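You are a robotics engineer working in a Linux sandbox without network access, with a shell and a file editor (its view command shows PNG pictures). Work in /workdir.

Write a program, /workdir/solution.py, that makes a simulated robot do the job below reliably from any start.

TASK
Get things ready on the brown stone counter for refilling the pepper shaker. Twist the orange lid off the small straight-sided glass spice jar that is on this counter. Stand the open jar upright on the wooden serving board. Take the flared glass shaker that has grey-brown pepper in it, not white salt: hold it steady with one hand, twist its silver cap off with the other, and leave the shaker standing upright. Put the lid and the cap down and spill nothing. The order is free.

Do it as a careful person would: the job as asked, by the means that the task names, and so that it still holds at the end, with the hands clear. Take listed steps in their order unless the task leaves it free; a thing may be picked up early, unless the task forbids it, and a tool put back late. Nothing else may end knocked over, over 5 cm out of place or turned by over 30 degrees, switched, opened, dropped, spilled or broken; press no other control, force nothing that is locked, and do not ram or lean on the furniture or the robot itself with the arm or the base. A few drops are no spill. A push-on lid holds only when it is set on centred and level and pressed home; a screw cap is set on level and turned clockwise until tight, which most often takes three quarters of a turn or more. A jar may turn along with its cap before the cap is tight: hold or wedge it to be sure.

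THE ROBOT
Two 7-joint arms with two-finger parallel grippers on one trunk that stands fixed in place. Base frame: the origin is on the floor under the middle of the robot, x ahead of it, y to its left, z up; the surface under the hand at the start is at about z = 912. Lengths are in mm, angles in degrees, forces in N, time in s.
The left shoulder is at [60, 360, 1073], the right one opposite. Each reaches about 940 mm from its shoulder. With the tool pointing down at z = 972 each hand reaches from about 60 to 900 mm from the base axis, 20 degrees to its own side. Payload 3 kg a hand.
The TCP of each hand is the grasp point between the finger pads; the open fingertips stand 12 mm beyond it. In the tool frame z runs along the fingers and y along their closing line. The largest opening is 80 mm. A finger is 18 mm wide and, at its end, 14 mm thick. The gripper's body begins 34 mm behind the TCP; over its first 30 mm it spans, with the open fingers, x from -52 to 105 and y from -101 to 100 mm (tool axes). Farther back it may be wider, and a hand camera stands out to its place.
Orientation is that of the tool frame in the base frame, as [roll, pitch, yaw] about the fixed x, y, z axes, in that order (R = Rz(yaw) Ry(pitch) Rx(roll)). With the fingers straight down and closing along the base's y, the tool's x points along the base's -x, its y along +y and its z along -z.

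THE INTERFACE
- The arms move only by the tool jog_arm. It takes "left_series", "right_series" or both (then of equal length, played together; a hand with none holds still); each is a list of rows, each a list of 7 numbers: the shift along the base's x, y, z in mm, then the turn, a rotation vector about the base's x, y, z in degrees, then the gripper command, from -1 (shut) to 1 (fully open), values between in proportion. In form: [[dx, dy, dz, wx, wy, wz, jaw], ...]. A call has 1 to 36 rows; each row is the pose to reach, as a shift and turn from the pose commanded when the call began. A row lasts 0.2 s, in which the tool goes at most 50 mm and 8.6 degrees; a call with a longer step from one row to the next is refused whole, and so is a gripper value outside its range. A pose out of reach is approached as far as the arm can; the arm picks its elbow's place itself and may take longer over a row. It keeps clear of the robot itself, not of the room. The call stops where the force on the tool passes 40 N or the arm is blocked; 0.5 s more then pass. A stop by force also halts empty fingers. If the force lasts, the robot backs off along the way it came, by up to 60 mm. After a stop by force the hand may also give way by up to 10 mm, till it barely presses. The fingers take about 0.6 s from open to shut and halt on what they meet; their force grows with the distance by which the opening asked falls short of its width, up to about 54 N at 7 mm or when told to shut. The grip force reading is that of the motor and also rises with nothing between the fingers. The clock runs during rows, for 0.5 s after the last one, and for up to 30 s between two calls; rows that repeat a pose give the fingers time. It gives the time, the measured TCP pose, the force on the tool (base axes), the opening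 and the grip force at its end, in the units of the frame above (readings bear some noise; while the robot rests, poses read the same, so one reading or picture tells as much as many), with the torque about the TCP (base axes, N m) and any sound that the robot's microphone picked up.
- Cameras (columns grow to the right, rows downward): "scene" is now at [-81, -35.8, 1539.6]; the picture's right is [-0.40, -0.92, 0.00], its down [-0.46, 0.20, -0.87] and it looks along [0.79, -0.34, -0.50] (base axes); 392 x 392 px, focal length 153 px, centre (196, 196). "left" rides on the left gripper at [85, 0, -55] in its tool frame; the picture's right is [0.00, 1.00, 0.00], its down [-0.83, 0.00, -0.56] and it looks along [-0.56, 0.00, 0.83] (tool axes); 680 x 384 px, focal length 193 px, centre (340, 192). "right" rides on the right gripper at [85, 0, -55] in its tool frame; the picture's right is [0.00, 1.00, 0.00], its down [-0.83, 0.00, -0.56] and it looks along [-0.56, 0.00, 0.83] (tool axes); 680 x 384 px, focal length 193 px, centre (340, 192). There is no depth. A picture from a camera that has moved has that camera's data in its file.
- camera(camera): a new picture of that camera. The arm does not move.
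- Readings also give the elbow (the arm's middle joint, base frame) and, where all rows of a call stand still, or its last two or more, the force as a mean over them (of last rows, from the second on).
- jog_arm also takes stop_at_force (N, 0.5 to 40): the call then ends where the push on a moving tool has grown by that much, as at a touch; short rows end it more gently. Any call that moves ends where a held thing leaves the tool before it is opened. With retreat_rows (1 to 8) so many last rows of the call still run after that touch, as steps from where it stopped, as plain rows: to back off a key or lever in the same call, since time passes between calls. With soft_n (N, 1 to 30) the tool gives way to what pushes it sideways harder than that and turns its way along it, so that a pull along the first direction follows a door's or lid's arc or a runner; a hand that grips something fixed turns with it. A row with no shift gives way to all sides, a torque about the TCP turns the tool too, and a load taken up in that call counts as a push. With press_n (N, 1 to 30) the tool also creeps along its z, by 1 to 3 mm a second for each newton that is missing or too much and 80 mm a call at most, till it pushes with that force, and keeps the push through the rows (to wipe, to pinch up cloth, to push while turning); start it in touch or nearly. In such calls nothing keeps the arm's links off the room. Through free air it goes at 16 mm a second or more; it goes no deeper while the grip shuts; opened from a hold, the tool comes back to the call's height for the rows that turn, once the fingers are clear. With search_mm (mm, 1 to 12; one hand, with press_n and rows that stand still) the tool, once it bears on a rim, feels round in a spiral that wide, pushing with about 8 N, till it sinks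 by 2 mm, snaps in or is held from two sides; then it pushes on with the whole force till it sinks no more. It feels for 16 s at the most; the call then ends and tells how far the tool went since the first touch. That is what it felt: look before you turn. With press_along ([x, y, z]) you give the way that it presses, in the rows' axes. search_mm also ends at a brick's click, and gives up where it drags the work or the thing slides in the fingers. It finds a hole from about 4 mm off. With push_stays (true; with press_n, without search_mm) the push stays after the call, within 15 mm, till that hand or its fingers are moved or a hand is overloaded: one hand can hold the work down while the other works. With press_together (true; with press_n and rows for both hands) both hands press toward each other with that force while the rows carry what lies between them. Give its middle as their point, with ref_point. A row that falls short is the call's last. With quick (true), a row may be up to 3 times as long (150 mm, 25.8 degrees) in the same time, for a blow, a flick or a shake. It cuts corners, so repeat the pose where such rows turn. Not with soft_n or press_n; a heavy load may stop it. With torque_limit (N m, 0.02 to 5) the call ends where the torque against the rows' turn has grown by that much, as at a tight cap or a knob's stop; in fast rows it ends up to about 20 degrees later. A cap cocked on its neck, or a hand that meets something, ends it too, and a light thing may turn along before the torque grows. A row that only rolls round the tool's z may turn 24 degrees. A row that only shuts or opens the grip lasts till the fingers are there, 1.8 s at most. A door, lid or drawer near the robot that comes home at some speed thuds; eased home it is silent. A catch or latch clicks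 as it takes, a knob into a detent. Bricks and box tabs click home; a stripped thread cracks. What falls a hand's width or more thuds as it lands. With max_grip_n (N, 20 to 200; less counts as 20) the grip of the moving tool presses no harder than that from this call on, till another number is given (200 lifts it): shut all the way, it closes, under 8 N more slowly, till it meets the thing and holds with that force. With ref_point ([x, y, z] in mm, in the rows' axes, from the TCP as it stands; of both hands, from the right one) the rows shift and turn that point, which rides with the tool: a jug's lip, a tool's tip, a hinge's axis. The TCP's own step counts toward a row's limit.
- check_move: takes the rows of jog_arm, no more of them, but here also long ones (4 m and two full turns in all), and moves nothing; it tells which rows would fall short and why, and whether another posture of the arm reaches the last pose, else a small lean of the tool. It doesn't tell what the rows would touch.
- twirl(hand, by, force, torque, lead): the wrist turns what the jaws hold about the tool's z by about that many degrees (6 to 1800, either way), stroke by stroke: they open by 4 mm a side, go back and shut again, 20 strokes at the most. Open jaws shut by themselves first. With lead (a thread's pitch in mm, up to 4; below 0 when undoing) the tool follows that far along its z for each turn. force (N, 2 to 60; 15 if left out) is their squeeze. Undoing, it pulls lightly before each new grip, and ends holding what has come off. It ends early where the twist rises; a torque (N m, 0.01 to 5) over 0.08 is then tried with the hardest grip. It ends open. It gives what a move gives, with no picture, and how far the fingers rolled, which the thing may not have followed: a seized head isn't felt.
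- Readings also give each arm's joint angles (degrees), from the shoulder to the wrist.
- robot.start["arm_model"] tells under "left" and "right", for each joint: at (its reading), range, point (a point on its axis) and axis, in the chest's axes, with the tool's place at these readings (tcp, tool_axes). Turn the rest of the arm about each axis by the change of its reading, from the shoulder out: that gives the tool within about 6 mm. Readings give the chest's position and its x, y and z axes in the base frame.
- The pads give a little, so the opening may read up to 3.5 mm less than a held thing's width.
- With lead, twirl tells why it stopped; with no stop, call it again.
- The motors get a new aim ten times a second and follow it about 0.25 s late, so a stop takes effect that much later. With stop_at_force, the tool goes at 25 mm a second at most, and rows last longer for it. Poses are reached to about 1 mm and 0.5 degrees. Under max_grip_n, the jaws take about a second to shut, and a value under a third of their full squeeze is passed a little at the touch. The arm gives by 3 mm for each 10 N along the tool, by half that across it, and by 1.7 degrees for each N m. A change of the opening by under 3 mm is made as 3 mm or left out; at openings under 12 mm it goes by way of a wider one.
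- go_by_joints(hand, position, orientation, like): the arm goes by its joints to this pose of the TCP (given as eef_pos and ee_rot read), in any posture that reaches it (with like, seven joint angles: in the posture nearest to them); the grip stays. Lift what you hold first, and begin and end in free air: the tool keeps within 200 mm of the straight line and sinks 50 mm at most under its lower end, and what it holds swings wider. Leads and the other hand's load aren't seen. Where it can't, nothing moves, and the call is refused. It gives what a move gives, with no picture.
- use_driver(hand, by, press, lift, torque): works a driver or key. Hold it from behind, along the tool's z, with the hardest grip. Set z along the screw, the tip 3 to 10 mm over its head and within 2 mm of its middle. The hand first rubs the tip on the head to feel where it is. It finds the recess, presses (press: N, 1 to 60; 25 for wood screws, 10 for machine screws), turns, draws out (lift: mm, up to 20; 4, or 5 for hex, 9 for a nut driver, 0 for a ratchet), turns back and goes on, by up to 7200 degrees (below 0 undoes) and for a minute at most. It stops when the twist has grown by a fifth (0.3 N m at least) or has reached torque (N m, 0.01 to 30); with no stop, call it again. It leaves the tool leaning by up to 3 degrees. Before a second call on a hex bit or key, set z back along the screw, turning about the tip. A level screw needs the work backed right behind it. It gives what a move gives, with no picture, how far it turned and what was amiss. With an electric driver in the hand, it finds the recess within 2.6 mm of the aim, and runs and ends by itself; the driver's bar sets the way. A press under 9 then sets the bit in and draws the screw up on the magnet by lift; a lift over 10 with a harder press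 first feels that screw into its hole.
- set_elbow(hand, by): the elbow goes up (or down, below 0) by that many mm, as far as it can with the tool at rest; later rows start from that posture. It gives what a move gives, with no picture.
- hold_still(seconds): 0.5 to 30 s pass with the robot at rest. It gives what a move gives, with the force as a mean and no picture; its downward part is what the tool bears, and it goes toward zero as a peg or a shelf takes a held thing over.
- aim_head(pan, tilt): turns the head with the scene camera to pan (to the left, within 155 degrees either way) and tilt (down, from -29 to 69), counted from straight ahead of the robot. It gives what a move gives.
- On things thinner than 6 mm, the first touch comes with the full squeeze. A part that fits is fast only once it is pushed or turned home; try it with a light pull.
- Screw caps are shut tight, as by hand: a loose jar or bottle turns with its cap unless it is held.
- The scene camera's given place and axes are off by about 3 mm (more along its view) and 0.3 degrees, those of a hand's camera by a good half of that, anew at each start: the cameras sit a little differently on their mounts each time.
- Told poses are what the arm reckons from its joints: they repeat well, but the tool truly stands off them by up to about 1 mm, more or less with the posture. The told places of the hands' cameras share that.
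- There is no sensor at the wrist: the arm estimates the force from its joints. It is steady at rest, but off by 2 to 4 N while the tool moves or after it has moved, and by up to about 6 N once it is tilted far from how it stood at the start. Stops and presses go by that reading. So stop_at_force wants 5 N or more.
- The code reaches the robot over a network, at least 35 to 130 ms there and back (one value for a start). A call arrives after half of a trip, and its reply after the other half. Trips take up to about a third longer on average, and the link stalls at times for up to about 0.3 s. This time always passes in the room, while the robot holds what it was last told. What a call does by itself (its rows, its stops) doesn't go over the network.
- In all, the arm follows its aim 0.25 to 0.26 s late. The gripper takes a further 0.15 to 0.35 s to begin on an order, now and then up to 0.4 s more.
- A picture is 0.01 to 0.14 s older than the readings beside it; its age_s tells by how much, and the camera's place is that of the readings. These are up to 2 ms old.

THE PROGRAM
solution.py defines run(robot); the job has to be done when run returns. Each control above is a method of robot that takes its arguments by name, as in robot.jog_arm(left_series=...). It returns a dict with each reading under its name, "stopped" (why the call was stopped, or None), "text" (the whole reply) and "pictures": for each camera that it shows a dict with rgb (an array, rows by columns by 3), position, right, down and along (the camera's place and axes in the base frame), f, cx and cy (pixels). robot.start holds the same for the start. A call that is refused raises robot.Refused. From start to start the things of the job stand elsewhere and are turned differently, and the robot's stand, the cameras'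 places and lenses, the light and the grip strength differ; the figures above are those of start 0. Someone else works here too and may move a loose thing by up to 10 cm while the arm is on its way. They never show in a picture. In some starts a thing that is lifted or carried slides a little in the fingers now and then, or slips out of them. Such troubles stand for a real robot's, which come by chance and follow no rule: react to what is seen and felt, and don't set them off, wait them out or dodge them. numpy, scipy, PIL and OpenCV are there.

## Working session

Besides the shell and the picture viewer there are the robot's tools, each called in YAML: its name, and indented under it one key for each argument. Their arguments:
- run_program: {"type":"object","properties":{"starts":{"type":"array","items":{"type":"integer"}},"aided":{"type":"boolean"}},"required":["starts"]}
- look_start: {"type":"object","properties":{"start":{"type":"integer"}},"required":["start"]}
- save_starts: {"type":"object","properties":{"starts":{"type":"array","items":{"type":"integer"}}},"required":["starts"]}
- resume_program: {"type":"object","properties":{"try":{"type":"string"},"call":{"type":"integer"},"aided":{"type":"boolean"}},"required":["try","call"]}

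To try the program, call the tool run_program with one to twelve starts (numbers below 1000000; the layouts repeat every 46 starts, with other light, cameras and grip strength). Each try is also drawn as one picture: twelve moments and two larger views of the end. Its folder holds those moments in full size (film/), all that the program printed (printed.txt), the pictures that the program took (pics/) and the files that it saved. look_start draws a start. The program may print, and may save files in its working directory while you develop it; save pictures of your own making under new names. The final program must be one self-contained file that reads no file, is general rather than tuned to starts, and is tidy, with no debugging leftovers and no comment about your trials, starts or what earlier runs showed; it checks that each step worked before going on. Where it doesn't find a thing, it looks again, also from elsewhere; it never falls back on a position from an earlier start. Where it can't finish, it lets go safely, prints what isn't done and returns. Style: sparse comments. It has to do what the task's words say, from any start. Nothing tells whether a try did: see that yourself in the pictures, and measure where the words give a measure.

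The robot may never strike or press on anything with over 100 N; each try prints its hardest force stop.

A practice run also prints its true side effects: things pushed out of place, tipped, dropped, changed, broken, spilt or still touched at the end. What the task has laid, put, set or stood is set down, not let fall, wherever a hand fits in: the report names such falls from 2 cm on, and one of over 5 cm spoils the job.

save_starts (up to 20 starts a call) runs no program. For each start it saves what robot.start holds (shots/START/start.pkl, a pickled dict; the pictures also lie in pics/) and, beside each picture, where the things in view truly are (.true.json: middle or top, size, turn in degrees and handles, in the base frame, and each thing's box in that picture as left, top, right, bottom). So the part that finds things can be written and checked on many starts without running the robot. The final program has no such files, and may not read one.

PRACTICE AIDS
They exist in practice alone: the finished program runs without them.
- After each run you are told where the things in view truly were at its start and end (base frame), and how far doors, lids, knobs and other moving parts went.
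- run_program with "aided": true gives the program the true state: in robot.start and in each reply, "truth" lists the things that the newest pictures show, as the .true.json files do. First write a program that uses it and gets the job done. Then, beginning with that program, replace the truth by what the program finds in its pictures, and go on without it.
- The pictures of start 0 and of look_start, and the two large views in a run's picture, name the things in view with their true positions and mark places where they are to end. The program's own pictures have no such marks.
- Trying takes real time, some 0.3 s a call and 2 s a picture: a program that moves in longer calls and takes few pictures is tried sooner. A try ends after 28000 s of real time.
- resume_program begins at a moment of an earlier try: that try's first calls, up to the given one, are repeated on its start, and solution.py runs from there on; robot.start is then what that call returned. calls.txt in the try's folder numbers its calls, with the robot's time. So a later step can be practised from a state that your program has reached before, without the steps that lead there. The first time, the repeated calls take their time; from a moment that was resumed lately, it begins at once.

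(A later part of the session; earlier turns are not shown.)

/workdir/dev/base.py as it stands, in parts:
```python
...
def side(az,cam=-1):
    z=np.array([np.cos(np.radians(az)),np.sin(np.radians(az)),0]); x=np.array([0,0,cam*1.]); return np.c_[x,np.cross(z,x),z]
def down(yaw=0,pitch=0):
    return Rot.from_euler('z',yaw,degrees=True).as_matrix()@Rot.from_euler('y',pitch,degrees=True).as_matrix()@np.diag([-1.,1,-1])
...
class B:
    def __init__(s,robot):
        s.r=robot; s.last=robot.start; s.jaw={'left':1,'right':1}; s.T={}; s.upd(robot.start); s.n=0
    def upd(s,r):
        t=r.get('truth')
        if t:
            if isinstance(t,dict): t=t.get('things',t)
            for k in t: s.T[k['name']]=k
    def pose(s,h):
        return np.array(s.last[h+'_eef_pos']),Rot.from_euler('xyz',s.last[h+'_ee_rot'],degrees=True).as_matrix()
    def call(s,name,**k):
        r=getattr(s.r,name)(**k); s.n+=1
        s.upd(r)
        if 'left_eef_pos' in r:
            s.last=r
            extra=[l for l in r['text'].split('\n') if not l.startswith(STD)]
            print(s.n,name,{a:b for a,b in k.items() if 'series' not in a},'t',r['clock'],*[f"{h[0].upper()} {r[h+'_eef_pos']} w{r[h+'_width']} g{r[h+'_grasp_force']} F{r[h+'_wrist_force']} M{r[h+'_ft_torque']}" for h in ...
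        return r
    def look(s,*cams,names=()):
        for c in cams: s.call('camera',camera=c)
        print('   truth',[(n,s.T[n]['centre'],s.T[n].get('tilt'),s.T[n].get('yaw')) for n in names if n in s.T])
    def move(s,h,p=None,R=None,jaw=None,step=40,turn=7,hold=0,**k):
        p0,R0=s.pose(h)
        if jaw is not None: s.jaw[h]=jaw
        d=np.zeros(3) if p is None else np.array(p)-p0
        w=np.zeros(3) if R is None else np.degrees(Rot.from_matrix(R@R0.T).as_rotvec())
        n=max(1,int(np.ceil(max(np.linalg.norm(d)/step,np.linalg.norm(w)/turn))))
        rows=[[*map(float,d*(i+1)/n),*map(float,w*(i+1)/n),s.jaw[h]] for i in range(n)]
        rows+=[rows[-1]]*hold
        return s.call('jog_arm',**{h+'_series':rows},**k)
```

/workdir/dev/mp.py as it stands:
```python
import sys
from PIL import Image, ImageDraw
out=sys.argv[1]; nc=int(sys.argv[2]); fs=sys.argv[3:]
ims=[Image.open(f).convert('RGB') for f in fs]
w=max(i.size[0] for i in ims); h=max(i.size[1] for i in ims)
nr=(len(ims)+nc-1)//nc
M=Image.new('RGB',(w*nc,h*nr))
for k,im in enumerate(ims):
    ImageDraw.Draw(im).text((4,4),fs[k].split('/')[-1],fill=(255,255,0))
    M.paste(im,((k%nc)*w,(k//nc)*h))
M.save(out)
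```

run_program:
  starts: [0]
  aided: true

```text
start 0: the program crashed; ended at 54 s after 36 calls; force stops 0; side effects: spice jar is still touched; spice jar/cap is still touched; picture: runs/005_start0/film.png
truly, at the start (base frame, mm): spice jar middle [490.0, -143.0, 962.0], turned -30.0 degrees; wooden serving board middle [691.0, -285.0, 922.0], turned -88.0 degrees; pepper shaker middle [551.0, -270.0, 961.0], turned -70.0 degrees; stone counter spray trigger middle [481.0, -578.0, 1123.0], turned to -0.0 degrees (shut 0.0, open 24.0); stone counter spray bottle middle [440.0, -583.0, 1034.0], turned -172.0 degrees; pepper shaker cap middle [551.0, -270.0, 1007.0], turned -70.0 degrees; lid middle [490.0, -143.0, 1006.0], turned -30.0 degrees; kettle whistle cap middle [700.0, 77.0, 1045.0], turned to -0.0 degrees (shut 0.0, open 70.0); salt shaker cap middle [669.0, -367.0, 1027.0], turned -90.0 degrees; kettle lid middle [700.0, 200.0, 1062.0], turned -90.0 degrees; salt shaker middle [669.0, -367.0, 981.0], turned -90.0 degrees; stovetop kettle middle [700.0, 182.0, 1050.0], turned -90.0 degrees; blue sponge middle [279.0, -697.0, 991.0]; right front knob middle [877.0, 51.0, 1127.0], turned to 0.0 degrees (shut 0.0, open 300.0); blue sponge middle [259.0, -708.0, 961.0]; tealight middle [659.0, -241.0, 943.0], turned -20.0 degrees
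truly, at the end (base frame, mm): spice jar middle [430.0, -199.0, 1152.0], turned -30.0 degrees; wooden serving board middle [691.0, -285.0, 922.0], turned -88.0 degrees; pepper shaker middle [551.0, -270.0, 961.0], turned -70.0 degrees; lid middle [419.0, -242.0, 1234.0], turned 90.0 degrees; tealight middle [659.0, -241.0, 943.0], turned -20.0 degrees; glass tealight holder middle [659.0, -241.0, 945.0], turned -90.0 degrees; salt shaker cap middle [669.0, -367.0, 1027.0], turned -90.0 degrees; salt shaker middle [669.0, -367.0, 981.0], turned -90.0 degrees; tealight middle [717.0, -210.0, 944.0], turned -90.0 degrees; glass tealight holder middle [717.0, -210.0, 945.0], turned -90.0 degrees; stone counter spray trigger middle [481.0, -578.0, 1123.0], turned to -0.0 degrees (shut 0.0, open 24.0); cream silicone spatula middle [812.0, -260.0, 1075.0], turned -147.0 degrees; black serving spoon middle [805.0, -311.0, 1098.0], turned -169.0 degrees; stone counter spray bottle middle [440.0, -583.0, 1034.0], turned -172.0 degrees; dark brown spatula middle [831.0, -239.0, 1074.0], turned -99.0 degrees; steel whisk middle [849.0, -232.0, 1069.0], turned -155.0 degrees
truly, parts that move: stone counter spray trigger turns from 0 (shut) to 24 (open) degrees: -0 at the start, -0 to -0 on the way, -0 at the end; kettle whistle cap turns from 0 (shut) to 70 (open) degrees: -0 at the start, -0 to -0 on the way, -0 at the end; right front knob turns from 0 (shut) to 300 (open) degrees: 0 at the start, 0 to 0 on the way, 0 at the end; top counter drawer slides from 0 (shut) to 420 (open) mm: 0 at the start, 0 to 0 on the way, 0 at the end
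 1195.0], 0, -30.0)]
27 twirl {'hand': 'right', 'by': -720, 'force': 40, 'torque': 1.5, 'lead': -3} t 49.0 L [430.0, -200.1, 1140.6] w42.2 g54.5 F[0.8, 3.1, 0.4] M[0.33, 0.06, -0.29] R [430.5, -199.9, 1205.5] w38.4 g36.3 F[-0.3, 0.2, -0.4] M[-0.09, -0.05, -0.05] STOP it has come off its thread and is still held ['fingers rolled: -450.0', 'strokes: 3', 'stopped: it has come off its thread and is still held']
   truth [('spice jar', [431.0, -199.0, 1152.0], 1, -30.0), ('lid', [431.0, -200.0, 1206.0], 1, 60.0)]
30 jog_arm {'stop_at_force': 12} t 50.9 L [430.0, -200.2, 1140.6] w42.2 g54.4 F[0.7, 3.2, 0.2] M[0.29, 0.15, -0.15] R [430.3, -199.8, 1235.8] w38.1 g52.8 F[-0.1, -0.6, -1.5] M[-0.07, -0.05, -0.07]  []
   truth [('spice jar', [430.0, -199.0, 1152.0], 1, -30.0), ('lid', [431.0, -200.0, 1236.0], 1, 60.0)]
33 jog_arm {} t 52.8 L [430.1, -199.7, 1140.6] w42.2 g53.5 F[0.6, 2.5, -0.2] M[0.25, 0.15, -0.09] R [419.9, -242.6, 1234.5] w38.1 g53.0 F[0.2, -0.2, 1.3] M[-0.11, 0.11, -0.1]  ['right hand out of reach, approached as far as the arm can: row 5 (row 5: joint 2, 7 at its end (1 is at the shoulder); short by 7.0 mm and 5.0 degrees)']
34 jog_arm {} t 53.6 L [430.0, -200.2, 1140.5] w42.2 g54.1 F[0.8, 2.5, -0.2] M[0.25, 0.13, -0.12] R [419.3, -242.4, 1234.1] w38.1 g53.5 F[1.0, 0.5, 0.9] M[-0.16, 0.19, -0.1]  ['right hand out of reach, approached as far as the arm can: row 1 (row 1: joint 2, 7 at its end (1 is at the shoulder); short by 33.0 mm and 7.0 degrees)']
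   truth [('spice jar', [430.0, -199.0, 1152.0], 1, -30.0), ('lid', [419.0, -243.0, 1234.0], 1, 90.0)]
Traceback (most recent call last):
  File "solution.py", line 65, in run
    b.move('right',[*spots[k],915],down(),step=5,stop_at_force=6); b.look('right',names=N)
    ~~~~~~^^^^^^^^^^^^^^^^^^^^^^^^^^^^^^^^^^^^^^^^^^^^^^^^^^^^^^^
  File "solution.py", line 38, in move
    return s.call('jog_arm',**{h+'_series':rows},**k)
           ~~~~~~^^^^^^^^^^^^^^^^^^^^^^^^^^^^^^^^^^^^
  File "solution.py", line 20, in call
    r=getattr(s.r,name)(**k); s.n+=1
Refused: the rows must be a list of 1 to 36 entries
```

```bash
cd /workdir; head -38 runs/005_start0/printed.txt | cut -c1-330; python3 dev/mp.py dev/m1.png 3 $(ls runs/005_start0/pics/*.png | grep -v '/000' | grep -v scene| head -15)
```

```text
1 jog_arm {} t 4.2 L [429.9, -49.6, 1140.5] w79.9 g0.0 F[1.3, 1.7, -0.4] M[0.06, 0.03, -0.23] R [369.0, -389.0, 1228.7] w79.9 g0.1 F[0.1, 0.2, 0.4] M[-0.04, -0.1, -0.1]  []
2 jog_arm {} t 5.3 L [430.0, 19.8, 1140.0] w79.9 g0.1 F[0.7, 2.1, -1.3] M[0.09, -0.1, -0.17] R [369.2, -388.7, 1228.8] w79.9 g0.1 F[-0.2, 0.1, 0.3] M[-0.03, -0.07, -0.09]  []
3 jog_arm {} t 7.5 L [429.7, 18.8, 1139.9] w79.9 g0.1 F[1.0, 1.9, -1.1] M[0.18, -0.03, -0.19] R [489.7, -143.7, 1099.8] w79.9 g0.0 F[0.9, -0.2, 1.0] M[-0.05, 0.09, -0.09]  []
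   truth [('spice jar', [490.0, -143.0, 962.0], 0, -30.0), ('lid', [490.0, -143.0, 1006.0], 0, -30.0)]
5 jog_arm {} t 8.6 L [429.6, 19.0, 1140.0] w79.9 g0.0 F[0.6, 1.6, -1.0] M[0.2, 0.06, -0.14] R [490.1, -142.7, 1040.5] w79.9 g0.0 F[0.1, -0.6, 0.1] M[-0.01, 0.0, -0.07]  []
   truth [('spice jar', [490.0, -143.0, 962.0], 0, -30.0), ('lid', [490.0, -143.0, 1006.0], 0, -30.0)]
7 jog_arm {} t 9.8 L [429.8, 19.0, 1139.9] w79.9 g0.0 F[0.5, 2.0, -0.8] M[0.22, 0.06, -0.1] R [489.7, -143.5, 1007.0] w79.9 g0.0 F[-0.2, -0.3, 1.4] M[-0.16, 0.02, -0.14]  []
   truth [('spice jar', [490.0, -143.0, 962.0], 0, -30.0), ('lid', [490.0, -143.0, 1006.0], 0, -30.0)]
9 jog_arm {} t 11.7 L [429.9, 19.0, 1139.9] w79.9 g0.2 F[0.6, 1.9, -0.8] M[0.21, 0.06, -0.11] R [489.8, -143.6, 1007.1] w38.1 g53.7 F[0.0, -0.3, 1.2] M[-0.18, 0.02, -0.14]  []
   truth [('spice jar', [490.0, -143.0, 962.0], 0, -30.0), ('lid', [490.0, -144.0, 1007.0], 0, -30.0)]
11 jog_arm {} t 13.0 L [430.0, 19.0, 1139.8] w79.9 g0.1 F[0.7, 1.9, -0.8] M[0.21, 0.06, -0.11] R [489.8, -142.5, 1040.7] w38.1 g53.5 F[0.6, 0.1, -1.3] M[-0.09, 0.02, -0.1]  []
   truth [('spice jar', [490.0, -143.0, 995.0], 0, -30.0), ('lid', [490.0, -143.0, 1040.0], 0, -30.0)]
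13 jog_arm {} t 15.0 L [430.0, 19.0, 1139.8] w79.9 g0.1 F[0.7, 1.9, -0.4] M[0.26, 0.02, -0.12] R [490.3, -143.5, 1196.2] w37.7 g53.6 F[0.5, -0.7, -2.2] M[-0.01, 0.16, -0.18]  []
   truth [('spice jar', [491.0, -143.0, 1151.0], 0, -30.0), ('lid', [491.0, -143.0, 1196.0], 0, -30.0)]
15 jog_arm {} t 16.5 L [430.1, 19.3, 1140.0] w79.9 g0.0 F[0.4, 2.8, -0.5] M[0.17, 0.07, -0.11] R [430.5, -198.9, 1195.3] w37.7 g53.6 F[1.1, -0.4, -0.5] M[-0.04, 0.15, -0.07]  []
   truth [('spice jar', [430.0, -199.0, 1150.0], 0, -30.0), ('lid', [430.0, -199.0, 1195.0], 0, -30.0)]
18 jog_arm {} t 18.4 L [429.4, -119.7, 1139.4] w79.9 g0.2 F[0.2, 3.3, -1.4] M[0.08, 0.1, -0.18] R [430.4, -199.4, 1195.3] w37.7 g54.0 F[-0.2, 0.1, 0.4] M[-0.06, 0.04, -0.07]  []
   truth [('spice jar', [430.0, -200.0, 1150.0], 0, -30.0), ('lid', [430.0, -200.0, 1195.0], 0, -30.0)]
20 jog_arm {} t 20.1 L [430.8, -200.3, 1139.6] w79.9 g0.1 F[0.4, 2.8, -0.4] M[0.23, 0.13, -0.15] R [430.4, -199.4, 1195.4] w37.7 g53.8 F[-0.3, 0.5, -1.1] M[-0.15, 0.05, -0.09]  []
   truth [('spice jar', [430.0, -200.0, 1150.0], 0, -30.0), ('lid', [430.0, -200.0, 1195.0], 0, -30.0)]
23 jog_arm {} t 22.5 L [430.0, -200.7, 1139.6] w42.2 g53.9 F[-0.2, 3.0, -0.4] M[0.25, 0.17, -0.17] R [430.3, -199.7, 1195.3] w37.7 g53.5 F[1.0, 0.3, -1.5] M[-0.17, 0.07, -0.08]  []
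   truth [('spice jar', [431.0, -200.0, 1150.0], 0, -30.0), ('lid', [431.0, -200.0, 1195.0], 0, -30.0)]
27 twirl {'hand': 'right', 'by': -720, 'force': 40, 'torque': 1.5, 'lead': -3} t 49.0 L [430.0, -200.1, 1140.6] w42.2 g54.5 F[0.8, 3.1, 0.4] M[0.33, 0.06, -0.29] R [430.5, -199.9, 1205.5] w38.4 g36.3 F[-0.3, 0.2, -0.4] M[-0.09, -0.05, -0.05] STOP it has come off its thread and is still held ['fingers rolled: -450.0', 'strokes: 3
   truth [('spice jar', [431.0, -199.0, 1152.0], 1, -30.0), ('lid', [431.0, -200.0, 1206.0], 1, 60.0)]
30 jog_arm {'stop_at_force': 12} t 50.9 L [430.0, -200.2, 1140.6] w42.2 g54.4 F[0.7, 3.2, 0.2] M[0.29, 0.15, -0.15] R [430.3, -199.8, 1235.8] w38.1 g52.8 F[-0.1, -0.6, -1.5] M[-0.07, -0.05, -0.07]  []
   truth [('spice jar', [430.0, -199.0, 1152.0], 1, -30.0), ('lid', [431.0, -200.0, 1236.0], 1, 60.0)]
33 jog_arm {} t 52.8 L [430.1, -199.7, 1140.6] w42.2 g53.5 F[0.6, 2.5, -0.2] M[0.25, 0.15, -0.09] R [419.9, -242.6, 1234.5] w38.1 g53.0 F[0.2, -0.2, 1.3] M[-0.11, 0.11, -0.1]  ['right hand out of reach, approached as far as the arm can: row 5 (row 5: joint 2, 7 at its end (1 is at the shoulder); short by 7.0 mm and 5.0 degrees)'
34 jog_arm {} t 53.6 L [430.0, -200.2, 1140.5] w42.2 g54.1 F[0.8, 2.5, -0.2] M[0.25, 0.13, -0.12] R [419.3, -242.4, 1234.1] w38.1 g53.5 F[1.0, 0.5, 0.9] M[-0.16, 0.19, -0.1]  ['right hand out of reach, approached as far as the arm can: row 1 (row 1: joint 2, 7 at its end (1 is at the shoulder); short by 33.0 mm and 7.0 degrees)'
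   truth [('spice jar', [430.0, -199.0, 1152.0], 1, -30.0), ('lid', [419.0, -243.0, 1234.0], 1, 90.0)]
Traceback (most recent call last):
  File "solution.py", line 65, in run
    b.move('right',[*spots[k],915],down(),step=5,stop_at_force=6); b.look('right',names=N)
    ~~~~~~^^^^^^^^^^^^^^^^^^^^^^^^^^^^^^^^^^^^^^^^^^^^^^^^^^^^^^^
  File "solution.py", line 38, in move
```

View /workdir/dev/m1.png

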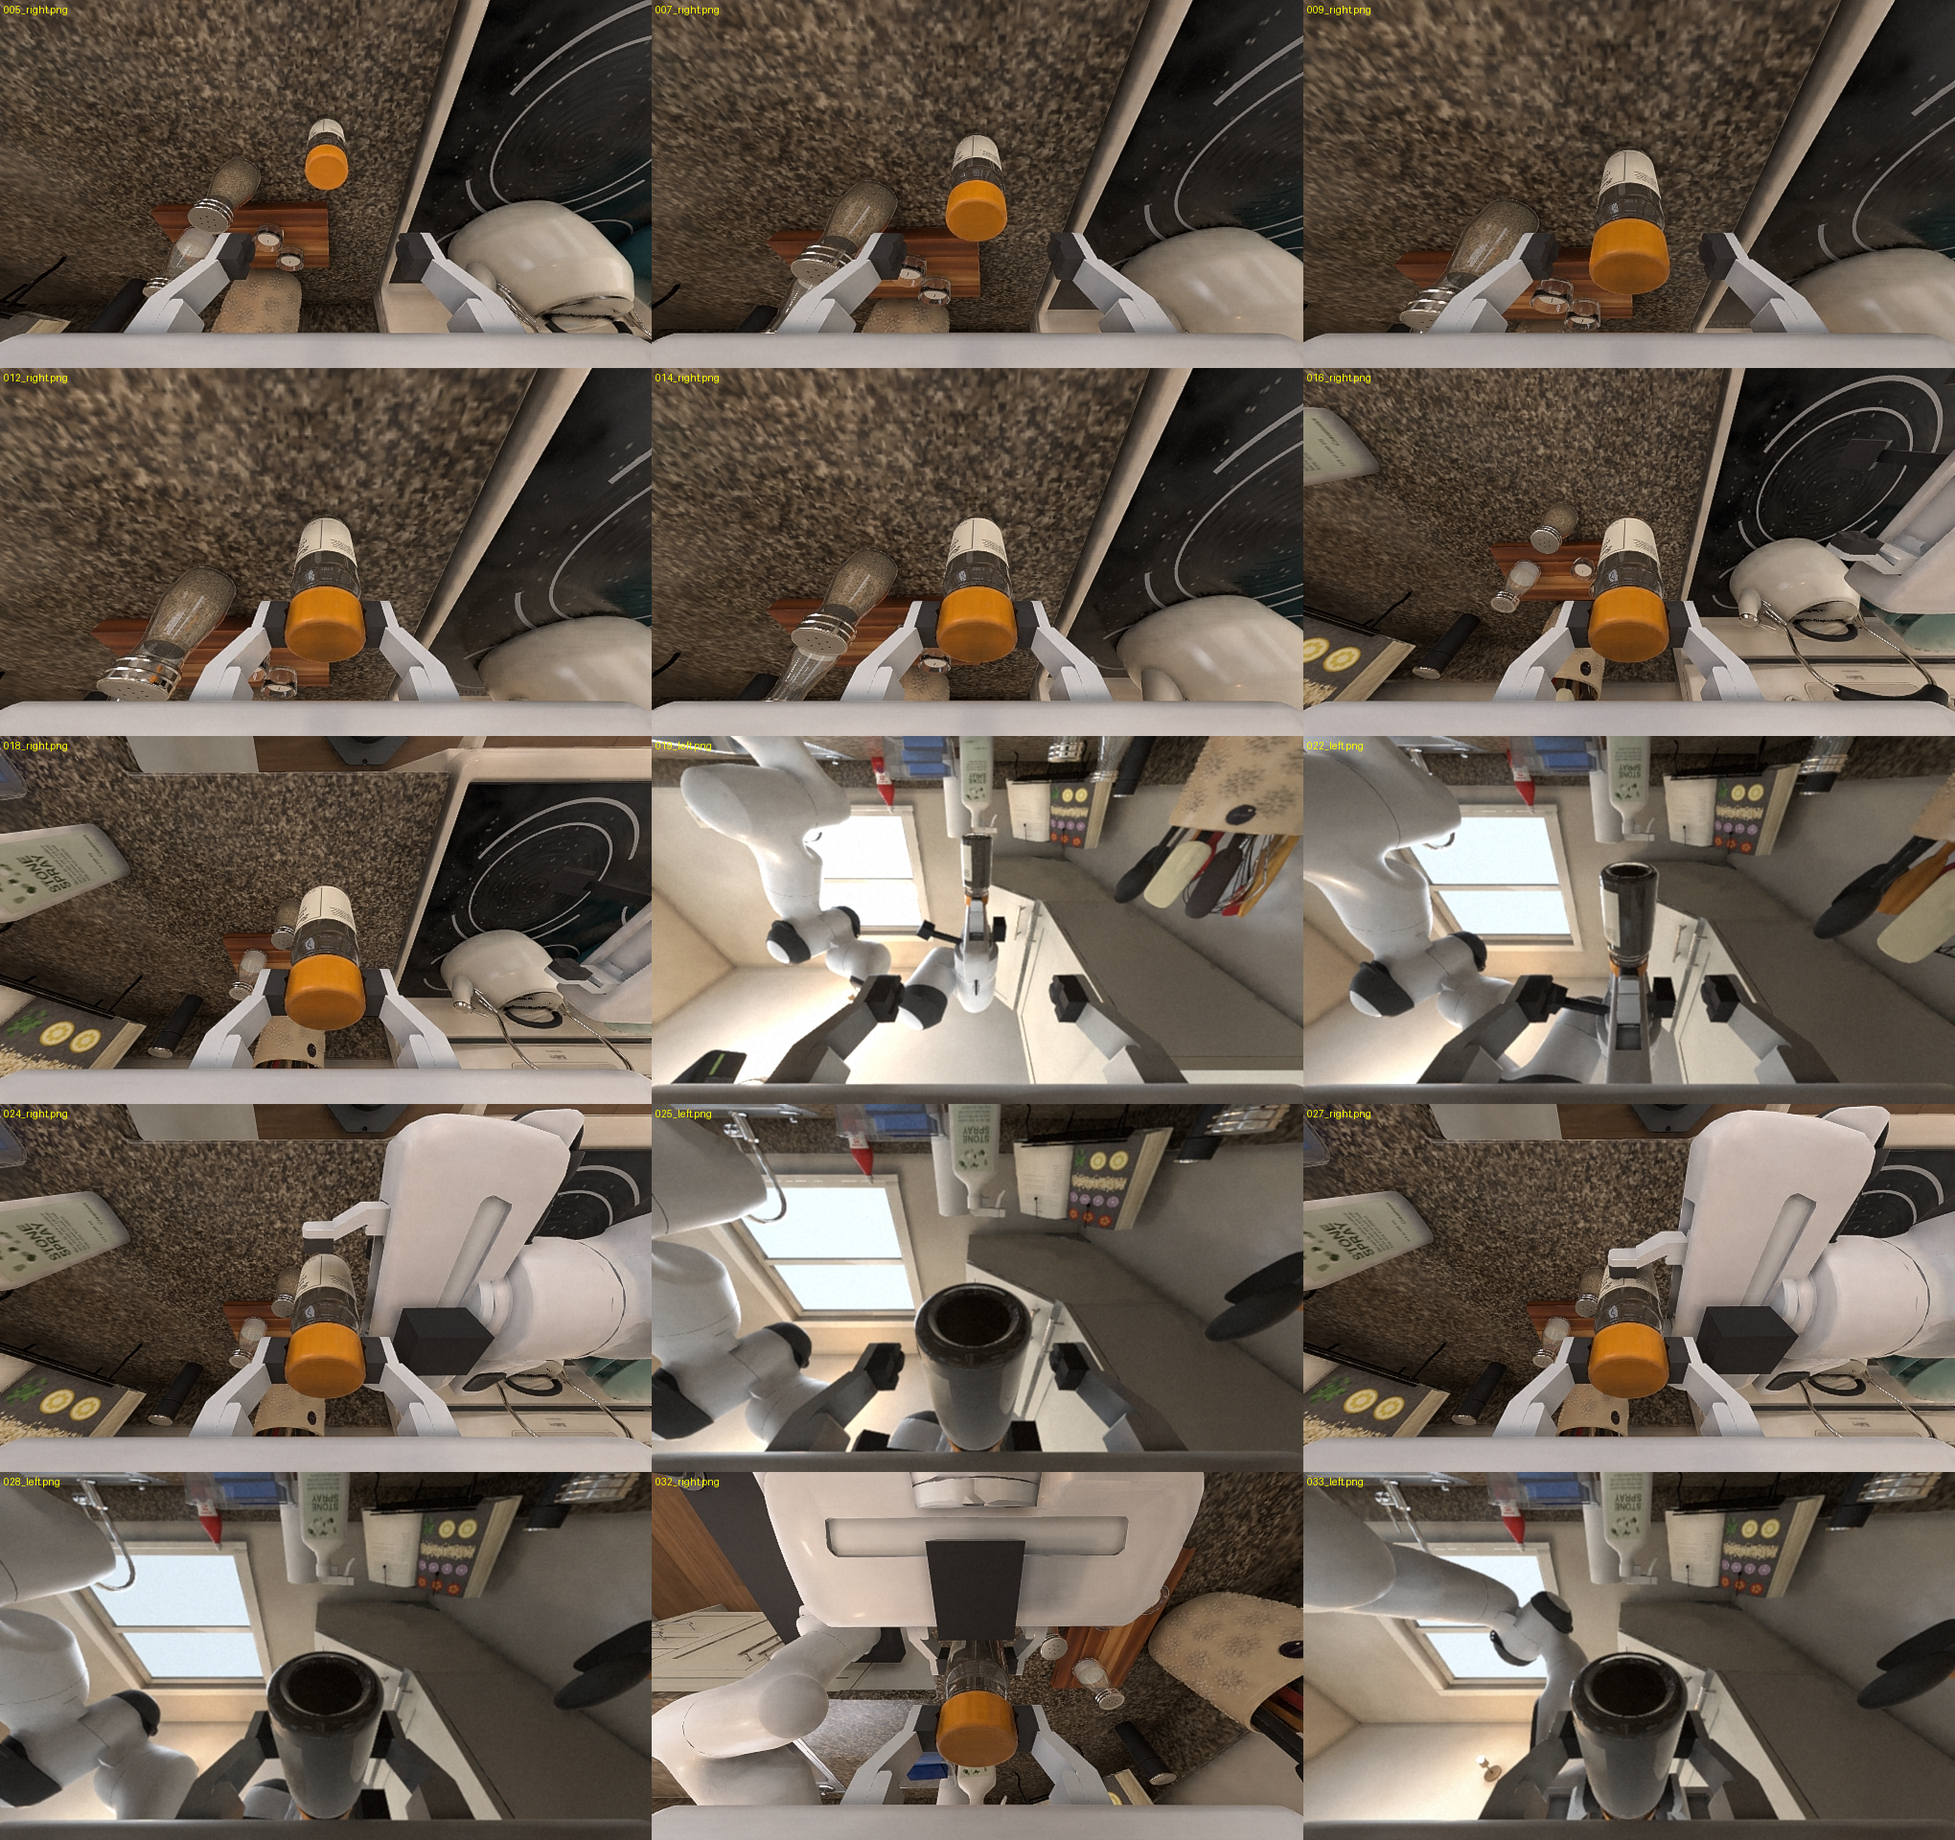

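```bash
cd /workdir; python3 - <<'E'
s=open('dev/base.py').read()
s=s.replace("s.upd(robot.start); s.n=0","s.upd(robot.start); s.n=0; s.cmd={h:s.pose(h) for h in('left','right')}")
s=s.replace("p0,R0=s.pose(h)\n        if jaw","p0,R0=s.cmd[h]\n        if jaw")
s=s.replace("""        return s.call('jog_arm',**{h+'_series':rows},**k)
""","""        s.cmd[h]=(p0+d,Rot.from_rotvec(w,degrees=True).as_matrix()@R0)
        for i in range(0,len(rows),36):
            part=np.array(rows[i:i+36])
            if i: part[:,:6]-=np.array(rows[i-1][:6])
            r=s.call('jog_arm',**{h+'_series':part.tolist()},**k)
            if r['stopped']:
                s.cmd[h]=s.pose(h); break
        print('      cmd',np.round(s.cmd[h][0],1),'err',np.round(s.pose(h)[0]-s.cmd[h][0],1),np.round(Rot.from_matrix(s.pose(h)[1]@s.cmd[h][1].T).as_rotvec(degrees=True),1),'q',r[h+'_joint angles'],'elbow',r[h+'_elbow'])
        return r
def J(w): return w/40-1
""")
open('dev/base.py','w').write(s)
E
cat dev/base.py - > solution.py <<'E'
def run(robot):
    b=B(robot)
    ST=np.array([430,-200,1140.])
    b.move('left',ST+[0,350,0],side(-90))
    spots=[[400,-330],[400,-400]]
    for k,(body,cap) in enumerate((('spice jar','lid'),('pepper shaker','pepper shaker cap'))):
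        N=(body,cap)
        p=np.array(b.T[body]['centre'])
        b.move('right',[p[0],p[1],1100],down(),jaw=1); b.look('right',names=N)
        b.move('right',[p[0],p[1],1008],down(),step=15); b.look('right',names=N)
        b.move('right',jaw=-1,hold=2)
        b.move('right',[p[0],p[1],ST[2]+56],down(),step=25)
        b.move('right',ST+[0,0,56],down(),step=25)
        b.move('left',ST+[0,130,0],side(-90),step=40); b.look('left',names=N)
        b.move('left',ST,side(-90),step=20); b.look('right','left',names=N)
        b.move('left',jaw=-1,hold=2); b.look('right','left',names=N)
        z=56
        for s in range(5):
            b.move('right',jaw=J(54),hold=1)
            b.move('right',ST+[0,0,z],down(-20),turn=20)
            b.move('right',jaw=-1,hold=2)
            for a in(10,60,130):
                b.move('right',ST+[0,0,z+(a+20)/360*3],down(a),turn=8); 
            z+=150/360*3
            b.look('right',names=N)
            r=b.move('right',ST+[0,0,z+5],down(130),step=2.5,hold=2); b.look('right',names=N)
            if r['right_wrist_force'][2]>-5: break
            b.move('right',ST+[0,0,z],down(130),step=2.5,hold=1)
        b.move('right',ST+[0,0,z+35],down(130),step=5,stop_at_force=12); b.look('right','left',names=N)
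        b.move('right',ST+[0,0,z+35],down(0),turn=20)
        b.move('right',[*spots[k],ST[2]+90],down())
        b.move('right',[*spots[k],945],down()); b.look('right',names=N)
        b.move('right',[*spots[k],915],down(),step=5,stop_at_force=6); b.look('right',names=N)
        b.move('right',jaw=1,hold=2)
        b.move('right',[*spots[k],ST[2]+100],down()); b.look('right',names=N)
        b.move('right',ST+[0,0,100],down()); b.look('right','left',names=N)
        b.move('right',ST+[0,0,35],down(),step=15); b.look('right','left',names=N)
        b.move('right',jaw=-1,hold=2)
        b.move('left',jaw=1,hold=2); b.look('right','left',names=N)
        b.move('left',ST+[0,350,0],side(-90))
        g=[640,-305,932] if k==0 else [480,-200,912]
        b.move('right',[g[0]-100,g[1],1140],down(),step=25)
        b.move('right',[g[0]-100,g[1],g[2]+(190 if k==0 else 120)],down(),step=25)
        b.move('right',[g[0]-30,g[1],g[2]+120],down(),step=25);b.look('right',names=N)
        b.move('right',[g[0],g[1],g[2]+110],down(),step=25);b.look('right',names=N)
        b.move('right',[g[0],g[1],g[2]+60],down(),step=5,stop_at_force=6);b.look('right',names=N)
        b.move('right',jaw=J(55),hold=2)
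        b.move('right',[g[0],g[1],g[2]+125],down(),step=25);b.look('right',names=N)
        b.move('right',[g[0]-100,g[1],g[2]+170],down(),step=25);b.look('right',names=N)
E
```

```text
(no output)
```

run_program:
  starts: [0]
  aided: true

```text
start 0: the program ran to its end; ended at 159 s after 141 calls; force stops 2, the hardest at 42 N; side effects: spice jar tipped; something was spilt; picture: runs/006_start0/film.png
truly, at the start (base frame, mm): spice jar middle [490.0, -143.0, 962.0], turned -30.0 degrees; wooden serving board middle [691.0, -285.0, 922.0], turned -88.0 degrees; pepper shaker middle [551.0, -270.0, 961.0], turned -70.0 degrees; stone counter spray trigger middle [481.0, -578.0, 1123.0], turned to -0.0 degrees (shut 0.0, open 24.0); stone counter spray bottle middle [440.0, -583.0, 1034.0], turned -172.0 degrees; pepper shaker cap middle [551.0, -270.0, 1007.0], turned -70.0 degrees; lid middle [490.0, -143.0, 1006.0], turned -30.0 degrees; kettle whistle cap middle [700.0, 77.0, 1045.0], turned to -0.0 degrees (shut 0.0, open 70.0); salt shaker cap middle [669.0, -367.0, 1027.0], turned -90.0 degrees; kettle lid middle [700.0, 200.0, 1062.0], turned -90.0 degrees; salt shaker middle [669.0, -367.0, 981.0], turned -90.0 degrees; stovetop kettle middle [700.0, 182.0, 1050.0], turned -90.0 degrees; blue sponge middle [279.0, -697.0, 991.0]; right front knob middle [877.0, 51.0, 1127.0], turned to 0.0 degrees (shut 0.0, open 300.0); blue sponge middle [259.0, -708.0, 961.0]; tealight middle [659.0, -241.0, 943.0], turned -20.0 degrees
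truly, at the end (base frame, mm): spice jar middle [544.0, -341.0, 934.0], turned -79.0 degrees; wooden serving board middle [691.0, -285.0, 922.0], turned -89.0 degrees; pepper shaker middle [477.0, -204.0, 961.0], turned -75.0 degrees; lid middle [401.0, -323.0, 921.0], turned 138.0 degrees; pepper shaker cap middle [399.0, -401.0, 919.0], turned 101.0 degrees; kettle lid middle [700.0, 200.0, 1062.0], turned -90.0 degrees; stovetop kettle middle [700.0, 182.0, 1050.0], turned -90.0 degrees; tealight middle [659.0, -241.0, 943.0], turned -20.0 degrees; glass tealight holder middle [659.0, -241.0, 945.0], turned -90.0 degrees; salt shaker cap middle [669.0, -367.0, 1027.0], turned -90.0 degrees; salt shaker middle [669.0, -367.0, 981.0], turned -90.0 degrees; tealight middle [717.0, -210.0, 944.0], turned -90.0 degrees; glass tealight holder middle [717.0, -210.0, 945.0], turned -90.0 degrees; stone counter spray trigger middle [481.0, -578.0, 1123.0], turned to -0.0 degrees (shut 0.0, open 24.0); stone counter spray bottle middle [440.0, -583.0, 1034.0], turned -172.0 degrees; top counter drawer middle [592.0, -238.0, 747.0], slid to 0.0 (shut 0.0, open 420.0)
truly, parts that move: stone counter spray trigger turns from 0 (shut) to 24 (open) degrees: -0 at the start, -0 to -0 on the way, -0 at the end; kettle whistle cap turns from 0 (shut) to 70 (open) degrees: -0 at the start, -0 to -0 on the way, -0 at the end; right front knob turns from 0 (shut) to 300 (open) degrees: 0 at the start, 0 to 0 on the way, 0 at the end; top counter drawer slides from 0 (shut) to 420 (open) mm: 0 at the start, 0 to 0 on the way, 0 at the end
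, 1023.0] w33.3 g50.8 F[-0.5, -0.9, 0.0] M[-0.04, -0.01, -0.14]  ['stops so far: 2, the hardest at 42 N']
      cmd [ 480. -200. 1022.] err [-1.4 -0.8  1. ] [ 0.1 -0.2 -0.1] q [5.0, -14.2, 15.6, 141.4, 4.8, 52.3, 17.2] elbow [57.9, -338.0, 1398.9]
   truth [('pepper shaker', [476.0, -202.0, 968.0], 2, -74.0), ('pepper shaker cap', [399.0, -401.0, 919.0], 0, 101.0)]
135 jog_arm {'stop_at_force': 6} t 153.8 L [429.2, 149.3, 1139.6] w79.9 g0.1 F[0.4, 2.0, -0.7] M[0.14, 0.19, -0.11] R [479.4, -200.1, 1017.5] w33.3 g50.9 F[0.1, -1.0, 2.0] M[0.03, 0.03, -0.08] STOP stopped in row 3 (right hand): the force on the tool changed by as much as was asked; the commanded pose now lies on the row's line, as far along as the tool got ['stops so far: 2, the hardest at 42 N', "stopped in row 3 (right hand): the force on the tool changed by as much as was asked; the commanded pose now lies on the row's line, as far along as the tool got"]
      cmd [ 479.4 -200.1 1017.5] err [0. 0. 0.] [0. 0. 0.] q [5.0, -13.6, 15.7, 141.7, 4.7, 51.4, 17.3] elbow [61.0, -338.0, 1399.1]
   truth [('pepper shaker', [476.0, -202.0, 962.0], 2, -74.0), ('pepper shaker cap', [399.0, -401.0, 919.0], 0, 101.0)]
137 jog_arm {} t 156.2 L [429.2, 149.3, 1139.6] w79.9 g0.1 F[0.4, 2.1, -0.6] M[0.14, 0.19, -0.11] R [479.5, -200.1, 1016.2] w55.4 g0.1 F[0.5, 0.7, 1.5] M[-0.13, 0.1, -0.01]  ['stops so far: 2, the hardest at 42 N']
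      cmd [ 479.4 -200.1 1017.5] err [ 0.1  0.  -1.3] [0. 0. 0.] q [5.0, -13.5, 15.7, 141.7, 4.6, 51.2, 17.3] elbow [62.0, -338.0, 1399.0]
138 jog_arm {} t 157.0 L [429.4, 149.3, 1139.5] w79.9 g0.1 F[0.6, 2.1, -1.0] M[0.09, 0.21, -0.15] R [479.6, -200.3, 1035.6] w55.4 g0.0 F[-0.7, -0.4, -0.8] M[-0.14, 0.0, -0.18]  ['stops so far: 2, the hardest at 42 N']
      cmd [ 480. -200. 1037.] err [-0.4 -0.3 -1.4] [ 0.1 -0.1  0. ] q [5.1, -15.1, 15.3, 140.2, 4.9, 54.3, 17.1] elbow [53.0, -339.1, 1398.9]
   truth [('pepper shaker', [477.0, -204.0, 961.0], 0, -75.0), ('pepper shaker cap', [399.0, -401.0, 919.0], 0, 101.0)]
140 jog_arm {} t 158.6 L [429.4, 149.3, 1139.5] w79.9 g0.0 F[0.7, 2.7, -0.9] M[0.2, 0.11, -0.13] R [379.7, -200.6, 1080.4] w55.4 g0.0 F[1.2, -0.1, 0.2] M[-0.13, 0.13, -0.23]  ['stops so far: 2, the hardest at 42 N']
      cmd [ 380. -200. 1082.] err [-0.3 -0.6 -1.6] [ 0.1 -0.2 -0.1] q [9.8, -36.2, 15.2, 150.5, 9.8, 64.8, 18.1] elbow [-63.9, -360.2, 1375.1]
   truth [('pepper shaker', [477.0, -204.0, 961.0], 0, -75.0), ('pepper shaker cap', [399.0, -401.0, 919.0], 0, 101.0)]
```

```bash
cd /workdir; cat runs/006_start0/printed.txt | sed -E "s/jog_arm //; s/L \[[^]]*\] (w[0-9.]*) g[0-9.]* F\[[^]]*\] M\[[^]]*\]/L\1/; s/'stops so far[^']*'//; s/ q \[.*elbow/ e/" | cut -c1-260 | sed -n '14,150p' | grep -v '^      cmd'
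```

```text
9 {} t 16.1 Lw79.9 R [429.7, -201.2, 1195.9] w38.1 g53.9 F[0.7, 0.0, -0.9] M[-0.05, 0.19, -0.15]  []
   truth [('spice jar', [430.0, -201.0, 1150.0], 0, -30.0), ('lid', [430.0, -201.0, 1195.0], 0, -30.0)]
11 {} t 18.2 Lw79.9 R [429.7, -200.1, 1195.9] w38.1 g53.6 F[0.4, -0.7, -0.3] M[0.02, 0.08, -0.11]  []
   truth [('spice jar', [430.0, -200.0, 1150.0], 0, -30.0), ('lid', [430.0, -200.0, 1195.0], 0, -30.0)]
14 {} t 20.1 Lw42.2 R [429.7, -200.2, 1196.0] w38.1 g53.8 F[1.2, 1.2, -0.3] M[-0.1, 0.32, -0.13]  []
   truth [('spice jar', [430.0, -200.0, 1150.0], 0, -30.0), ('lid', [430.0, -200.0, 1195.0], 0, -30.0)]
17 {} t 21.5 Lw42.2 R [429.7, -200.2, 1196.0] w54.1 g0.1 F[1.5, 1.0, 0.6] M[-0.12, 0.29, -0.13]  []
18 {} t 22.3 Lw42.2 R [429.9, -200.6, 1195.9] w54.1 g0.1 F[0.0, -0.4, 0.8] M[-0.04, 0.05, -0.13]  []
19 {} t 23.9 Lw42.2 R [429.8, -200.2, 1196.1] w38.4 g54.4 F[0.3, 0.7, -0.1] M[-0.14, 0.05, -0.12]  []
20 {} t 25.2 Lw42.2 R [429.9, -200.1, 1196.4] w38.4 g54.1 F[-0.8, -0.3, 1.2] M[0.04, -0.01, -0.01]  []
21 {} t 27.2 Lw42.2 R [430.1, -200.3, 1196.8] w38.4 g53.5 F[-0.2, 0.1, 1.2] M[-0.07, 0.21, -0.08]  []
22 {} t 29.6 Lw42.2 R [429.7, -199.8, 1197.6] w38.4 g54.3 F[-1.3, -0.7, -0.1] M[0.02, -0.07, -0.1]  []
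   truth [('spice jar', [430.0, -200.0, 1150.0], 0, -30.0), ('lid', [430.0, -200.0, 1196.0], 0, 120.0)]
24 {} t 31.1 Lw42.2 R [429.8, -200.1, 1200.2] w38.4 g53.5 F[-1.1, 0.5, -6.6] M[-0.08, 0.09, -0.14]  []
   truth [('spice jar', [430.0, -200.0, 1152.0], 0, -30.0), ('lid', [430.0, -200.0, 1199.0], 0, 120.0)]
26 {} t 32.3 Lw42.2 R [429.7, -199.9, 1197.9] w38.4 g53.8 F[-1.5, -0.6, 1.6] M[0.01, 0.1, -0.06]  []
27 {} t 33.7 Lw42.2 R [429.6, -199.9, 1197.9] w54.4 g0.1 F[0.3, -0.6, 2.0] M[-0.06, 0.05, -0.14]  []
28 {} t 35.9 Lw42.2 R [430.2, -200.5, 1197.2] w54.4 g0.1 F[0.7, 1.3, 1.1] M[-0.19, 0.14, -0.1]  []
29 {} t 37.5 Lw42.2 R [430.2, -200.2, 1197.1] w38.4 g53.8 F[0.0, -0.2, 0.6] M[-0.06, 0.08, -0.05]  []
30 {} t 38.8 Lw42.2 R [430.4, -200.0, 1197.6] w38.4 g53.8 F[-0.1, -0.4, 1.6] M[0.06, -0.02, -0.1]  []
31 {} t 40.8 Lw42.2 R [430.2, -199.9, 1198.1] w38.4 g53.2 F[0.0, 1.1, -0.1] M[0.07, 0.04, -0.17]  []
32 {} t 43.2 Lw42.2 R [429.9, -200.4, 1198.4] w38.4 g53.2 F[-0.8, 0.6, 1.1] M[0.05, 0.13, -0.07]  []
   truth [('spice jar', [430.0, -200.0, 1150.0], 0, -30.0), ('lid', [430.0, -201.0, 1198.0], 0, -90.0)]
34 {} t 44.7 Lw42.2 R [430.1, -200.3, 1203.8] w38.4 g54.1 F[0.2, -0.9, -1.5] M[0.06, 0.17, -0.13]  []
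   truth [('spice jar', [430.0, -200.0, 1150.0], 0, -30.0), ('lid', [430.0, -201.0, 1203.0], 0, -90.0)]
36 {'stop_at_force': 12} t 46.5 Lw42.2 R [429.8, -200.1, 1233.9] w38.1 g52.8 F[0.3, -1.2, -1.2] M[0.18, 0.14, -0.11]  []
   truth [('spice jar', [430.0, -200.0, 1150.0], 0, -30.0), ('lid', [430.0, -200.0, 1233.0], 0, -90.0)]
39 {} t 48.7 Lw42.2 R [430.1, -200.7, 1233.1] w38.1 g53.0 F[0.0, 0.6, 0.1] M[-0.21, 0.01, -0.07]  []
40 {} t 50.1 Lw42.2 R [399.6, -330.2, 1230.2] w38.1 g53.0 F[0.7, 0.7, -0.7] M[-0.08, 0.28, -0.02]  []
41 {} t 52.2 Lw42.2 R [399.7, -329.8, 945.1] w38.1 g52.8 F[0.3, 0.2, 2.0] M[-0.17, -0.02, -0.01]  []
   truth [('spice jar', [430.0, -200.0, 1150.0], 0, -30.0), ('lid', [399.0, -330.0, 944.0], 0, 140.0)]
43 {'stop_at_force': 6} t 54.0 Lw42.2 R [400.2, -330.1, 924.4] w38.1 g52.2 F[0.3, 0.1, 0.6] M[-0.2, 0.04, -0.06] STOP stopped in row 6 (right hand): the force on the tool passed its limit at 40 N (the readings are from after the stop); the commanded pose is no
   truth [('spice jar', [430.0, -200.0, 1150.0], 0, -30.0), ('lid', [400.0, -330.0, 924.0], 0, 140.0)]
45 {} t 55.9 Lw42.2 R [400.2, -330.1, 924.4] w79.6 g0.1 F[0.2, -0.2, 0.5] M[-0.16, 0.03, -0.06]  []
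46 {} t 58.0 Lw42.2 R [399.7, -330.0, 1239.4] w79.6 g0.0 F[0.6, 0.3, -0.5] M[-0.09, 0.12, -0.11]  []
   truth [('spice jar', [430.0, -200.0, 1150.0], 0, -30.0), ('lid', [400.0, -330.0, 921.0], 0, 140.0)]
48 {} t 60.2 Lw42.2 R [429.6, -200.6, 1240.4] w79.6 g0.1 F[-0.2, -0.3, 0.4] M[-0.06, 0.02, -0.09]  []
   truth [('spice jar', [429.0, -200.0, 1150.0], 0, -30.0), ('lid', [400.0, -330.0, 921.0], 0, 140.0)]
51 {} t 62.0 Lw42.2 R [430.6, -199.7, 1189.9] w79.9 g0.7 F[-0.1, 0.7, 30.9] M[1.4, 0.2, 0.05]  []
   truth [('spice jar', [431.0, -200.0, 1144.0], 2, -30.0), ('lid', [400.0, -330.0, 921.0], 0, 140.0)]
54 {} t 64.1 Lw42.2 R [430.2, -200.5, 1180.9] w40.1 g54.0 F[1.5, 0.0, 12.5] M[0.18, 0.27, -0.06]  []
55 {} t 65.9 Lw79.9 R [429.8, -201.1, 1174.8] w33.3 g53.8 F[0.3, -0.6, 1.2] M[0.04, 0.12, 0.0]  []
   truth [('spice jar', [429.0, -201.0, 1130.0], 1, -30.0), ('lid', [400.0, -330.0, 921.0], 0, 140.0)]
58 {} t 68.5 Lw79.9 R [430.1, -201.0, 1174.5] w33.3 g53.4 F[-0.1, -0.1, 1.3] M[-0.05, 0.07, 0.0]  []
59 {} t 71.2 Lw79.9 R [539.3, -303.9, 1139.6] w33.3 g54.0 F[-0.7, -1.2, 1.9] M[0.15, 0.01, -0.03]  []
60 {} t 72.2 Lw79.9 R [539.5, -304.2, 1122.0] w33.3 g54.0 F[0.6, -0.3, 0.4] M[0.03, 0.15, -0.01]  []
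61 {} t 73.5 Lw79.9 R [579.7, -305.6, 1109.1] w33.3 g53.9 F[1.2, 0.4, 1.0] M[-0.15, 0.11, -0.09] STOP stopped in row 4 (right hand): the force on the tool passed its limit at 42 N (the readings are from after the stop); the commanded pose is now the measured o
   truth [('spice jar', [570.0, -308.0, 1063.0], 15, -29.0), ('lid', [400.0, -330.0, 921.0], 0, 140.0)]
63 {} t 75.0 Lw79.9 R [638.0, -305.4, 1039.9] w33.0 g54.1 F[-0.4, -1.0, 0.5] M[0.08, 0.17, -0.1]  []
   truth [('spice jar', [628.0, -305.0, 996.0], 15, -26.0), ('lid', [400.0, -330.0, 921.0], 0, 140.0)]
65 {'stop_at_force': 6} t 76.5 Lw79.9 R [638.7, -305.9, 1028.1] w33.0 g54.1 F[0.8, 0.8, 1.0] M[-0.12, 0.11, -0.05] STOP stopped in row 4 (right hand): the force on the tool changed by as much as was asked; the commanded pose now lies on the row's line, as far 
   truth [('spice jar', [629.0, -306.0, 984.0], 15, -26.0), ('lid', [400.0, -330.0, 921.0], 0, 140.0)]
67 {} t 78.2 Lw79.9 R [638.7, -305.9, 1028.1] w55.1 g0.0 F[0.1, 0.8, 0.9] M[-0.11, 0.17, -0.05]  []
68 {} t 79.9 Lw79.9 R [639.9, -304.8, 1056.4] w55.1 g0.0 F[0.0, -0.6, 0.1] M[-0.05, 0.18, -0.14]  []
   truth [('spice jar', [543.0, -338.0, 934.0], 90, -79.0), ('lid', [400.0, -330.0, 921.0], 0, 140.0)]
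70 {} t 81.7 Lw79.9 R [539.4, -305.1, 1100.7] w55.1 g0.0 F[0.1, 0.0, -0.2] M[0.03, 0.09, -0.16]  []
   truth [('spice jar', [544.0, -341.0, 934.0], 90, -79.0), ('lid', [400.0, -330.0, 921.0], 0, 140.0)]
72 {} t 83.5 Lw79.9 R [550.0, -264.7, 1099.1] w79.9 g0.0 F[-0.5, -1.1, 1.8] M[0.22, -0.01, -0.04]  []
   truth [('pepper shaker', [550.0, -265.0, 961.0], 0, -69.0), ('pepper shaker cap', [550.0, -265.0, 1007.0], 0, -69.0)]
74 {} t 85.5 Lw79.9 R [549.8, -265.0, 1007.4] w79.9 g0.0 F[-0.1, -0.1, 1.0] M[-0.03, 0.08, 0.06]  []
   truth [('pepper shaker', [550.0, -265.0, 961.0], 0, -69.0), ('pepper shaker cap', [550.0, -265.0, 1007.0], 0, -69.0)]
76 {} t 87.6 Lw79.9 R [550.0, -265.1, 1006.9] w40.8 g53.1 F[-0.1, -0.3, 0.9] M[0.02, 0.06, 0.06]  []
77 {} t 89.9 Lw79.9 R [549.3, -265.1, 1195.6] w40.8 g52.9 F[0.0, 1.4, -1.6] M[-0.28, 0.11, -0.24]  []
78 {} t 91.7 Lw79.9 R [430.5, -200.3, 1194.6] w40.8 g52.7 F[0.3, -0.2, -1.2] M[0.07, 0.11, -0.12]  []
79 {} t 93.5 Lw79.9 R [429.7, -200.5, 1195.1] w40.8 g53.3 F[0.2, 0.1, -0.6] M[-0.06, 0.1, -0.16]  []
   truth [('pepper shaker', [430.0, -201.0, 1150.0], 0, -69.0), ('pepper shaker cap', [430.0, -201.0, 1195.0], 0, -69.0)]
81 {} t 95.6 Lw79.9 R [430.0, -200.2, 1195.1] w40.8 g53.0 F[0.2, 0.5, -1.1] M[-0.2, 0.12, -0.15]  []
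   truth [('pepper shaker', [430.0, -201.0, 1149.0], 0, -69.0), ('pepper shaker cap', [430.0, -201.0, 1195.0], 0, -69.0)]
84 {} t 97.3 Lw55.4 R [430.0, -200.3, 1195.1] w40.8 g53.0 F[0.4, 0.2, -1.4] M[-0.14, 0.19, -0.11]  []
   truth [('pepper shaker', [429.0, -200.0, 1149.0], 0, -69.0), ('pepper shaker cap', [430.0, -200.0, 1195.0], 0, -69.0)]
87 {} t 98.9 Lw55.4 R [430.1, -200.3, 1195.1] w53.7 g0.2 F[0.8, 0.0, 0.0] M[-0.15, 0.16, -0.11]  []
88 {} t 99.9 Lw55.4 R [430.2, -200.6, 1194.7] w53.7 g0.1 F[0.2, 0.0, 0.3] M[-0.11, 0.16, -0.15]  []
89 {} t 101.9 Lw55.4 R [430.2, -200.4, 1194.7] w40.5 g53.9 F[-0.1, -0.1, 0.7] M[-0.11, 0.1, -0.15]  []
90 {} t 103.3 Lw55.4 R [430.2, -200.2, 1194.9] w40.5 g53.6 F[0.3, -0.3, 0.2] M[-0.07, 0.05, -0.21]  []
91 {} t 105.3 Lw55.4 R [430.1, -200.1, 1195.5] w40.5 g53.7 F[0.1, -0.7, 0.5] M[0.02, 0.14, -0.13]  []
92 {} t 107.8 Lw55.4 R [429.7, -200.1, 1196.1] w40.5 g54.0 F[-1.1, -0.5, 1.4] M[0.01, 0.34, -0.27]  []
   truth [('pepper shaker', [430.0, -201.0, 1150.0], 0, -69.0), ('pepper shaker cap', [430.0, -201.0, 1196.0], 0, 81.0)]
94 {} t 109.3 Lw55.4 R [429.4, -200.0, 1198.3] w40.5 g53.5 F[-3.1, 0.7, -5.5] M[0.02, 0.24, -0.26]  []
   truth [('pepper shaker', [430.0, -200.0, 1152.0], 0, -69.0), ('pepper shaker cap', [430.0, -200.0, 1198.0], 0, 81.0)]
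96 {} t 110.5 Lw55.4 R [429.4, -200.1, 1196.1] w40.5 g54.1 F[-2.9, 1.1, 1.0] M[-0.05, 0.31, -0.15]  []
97 {} t 111.9 Lw55.4 R [429.4, -200.0, 1196.1] w54.4 g0.1 F[-0.5, 0.4, 0.7] M[-0.03, 0.06, -0.13]  []
```

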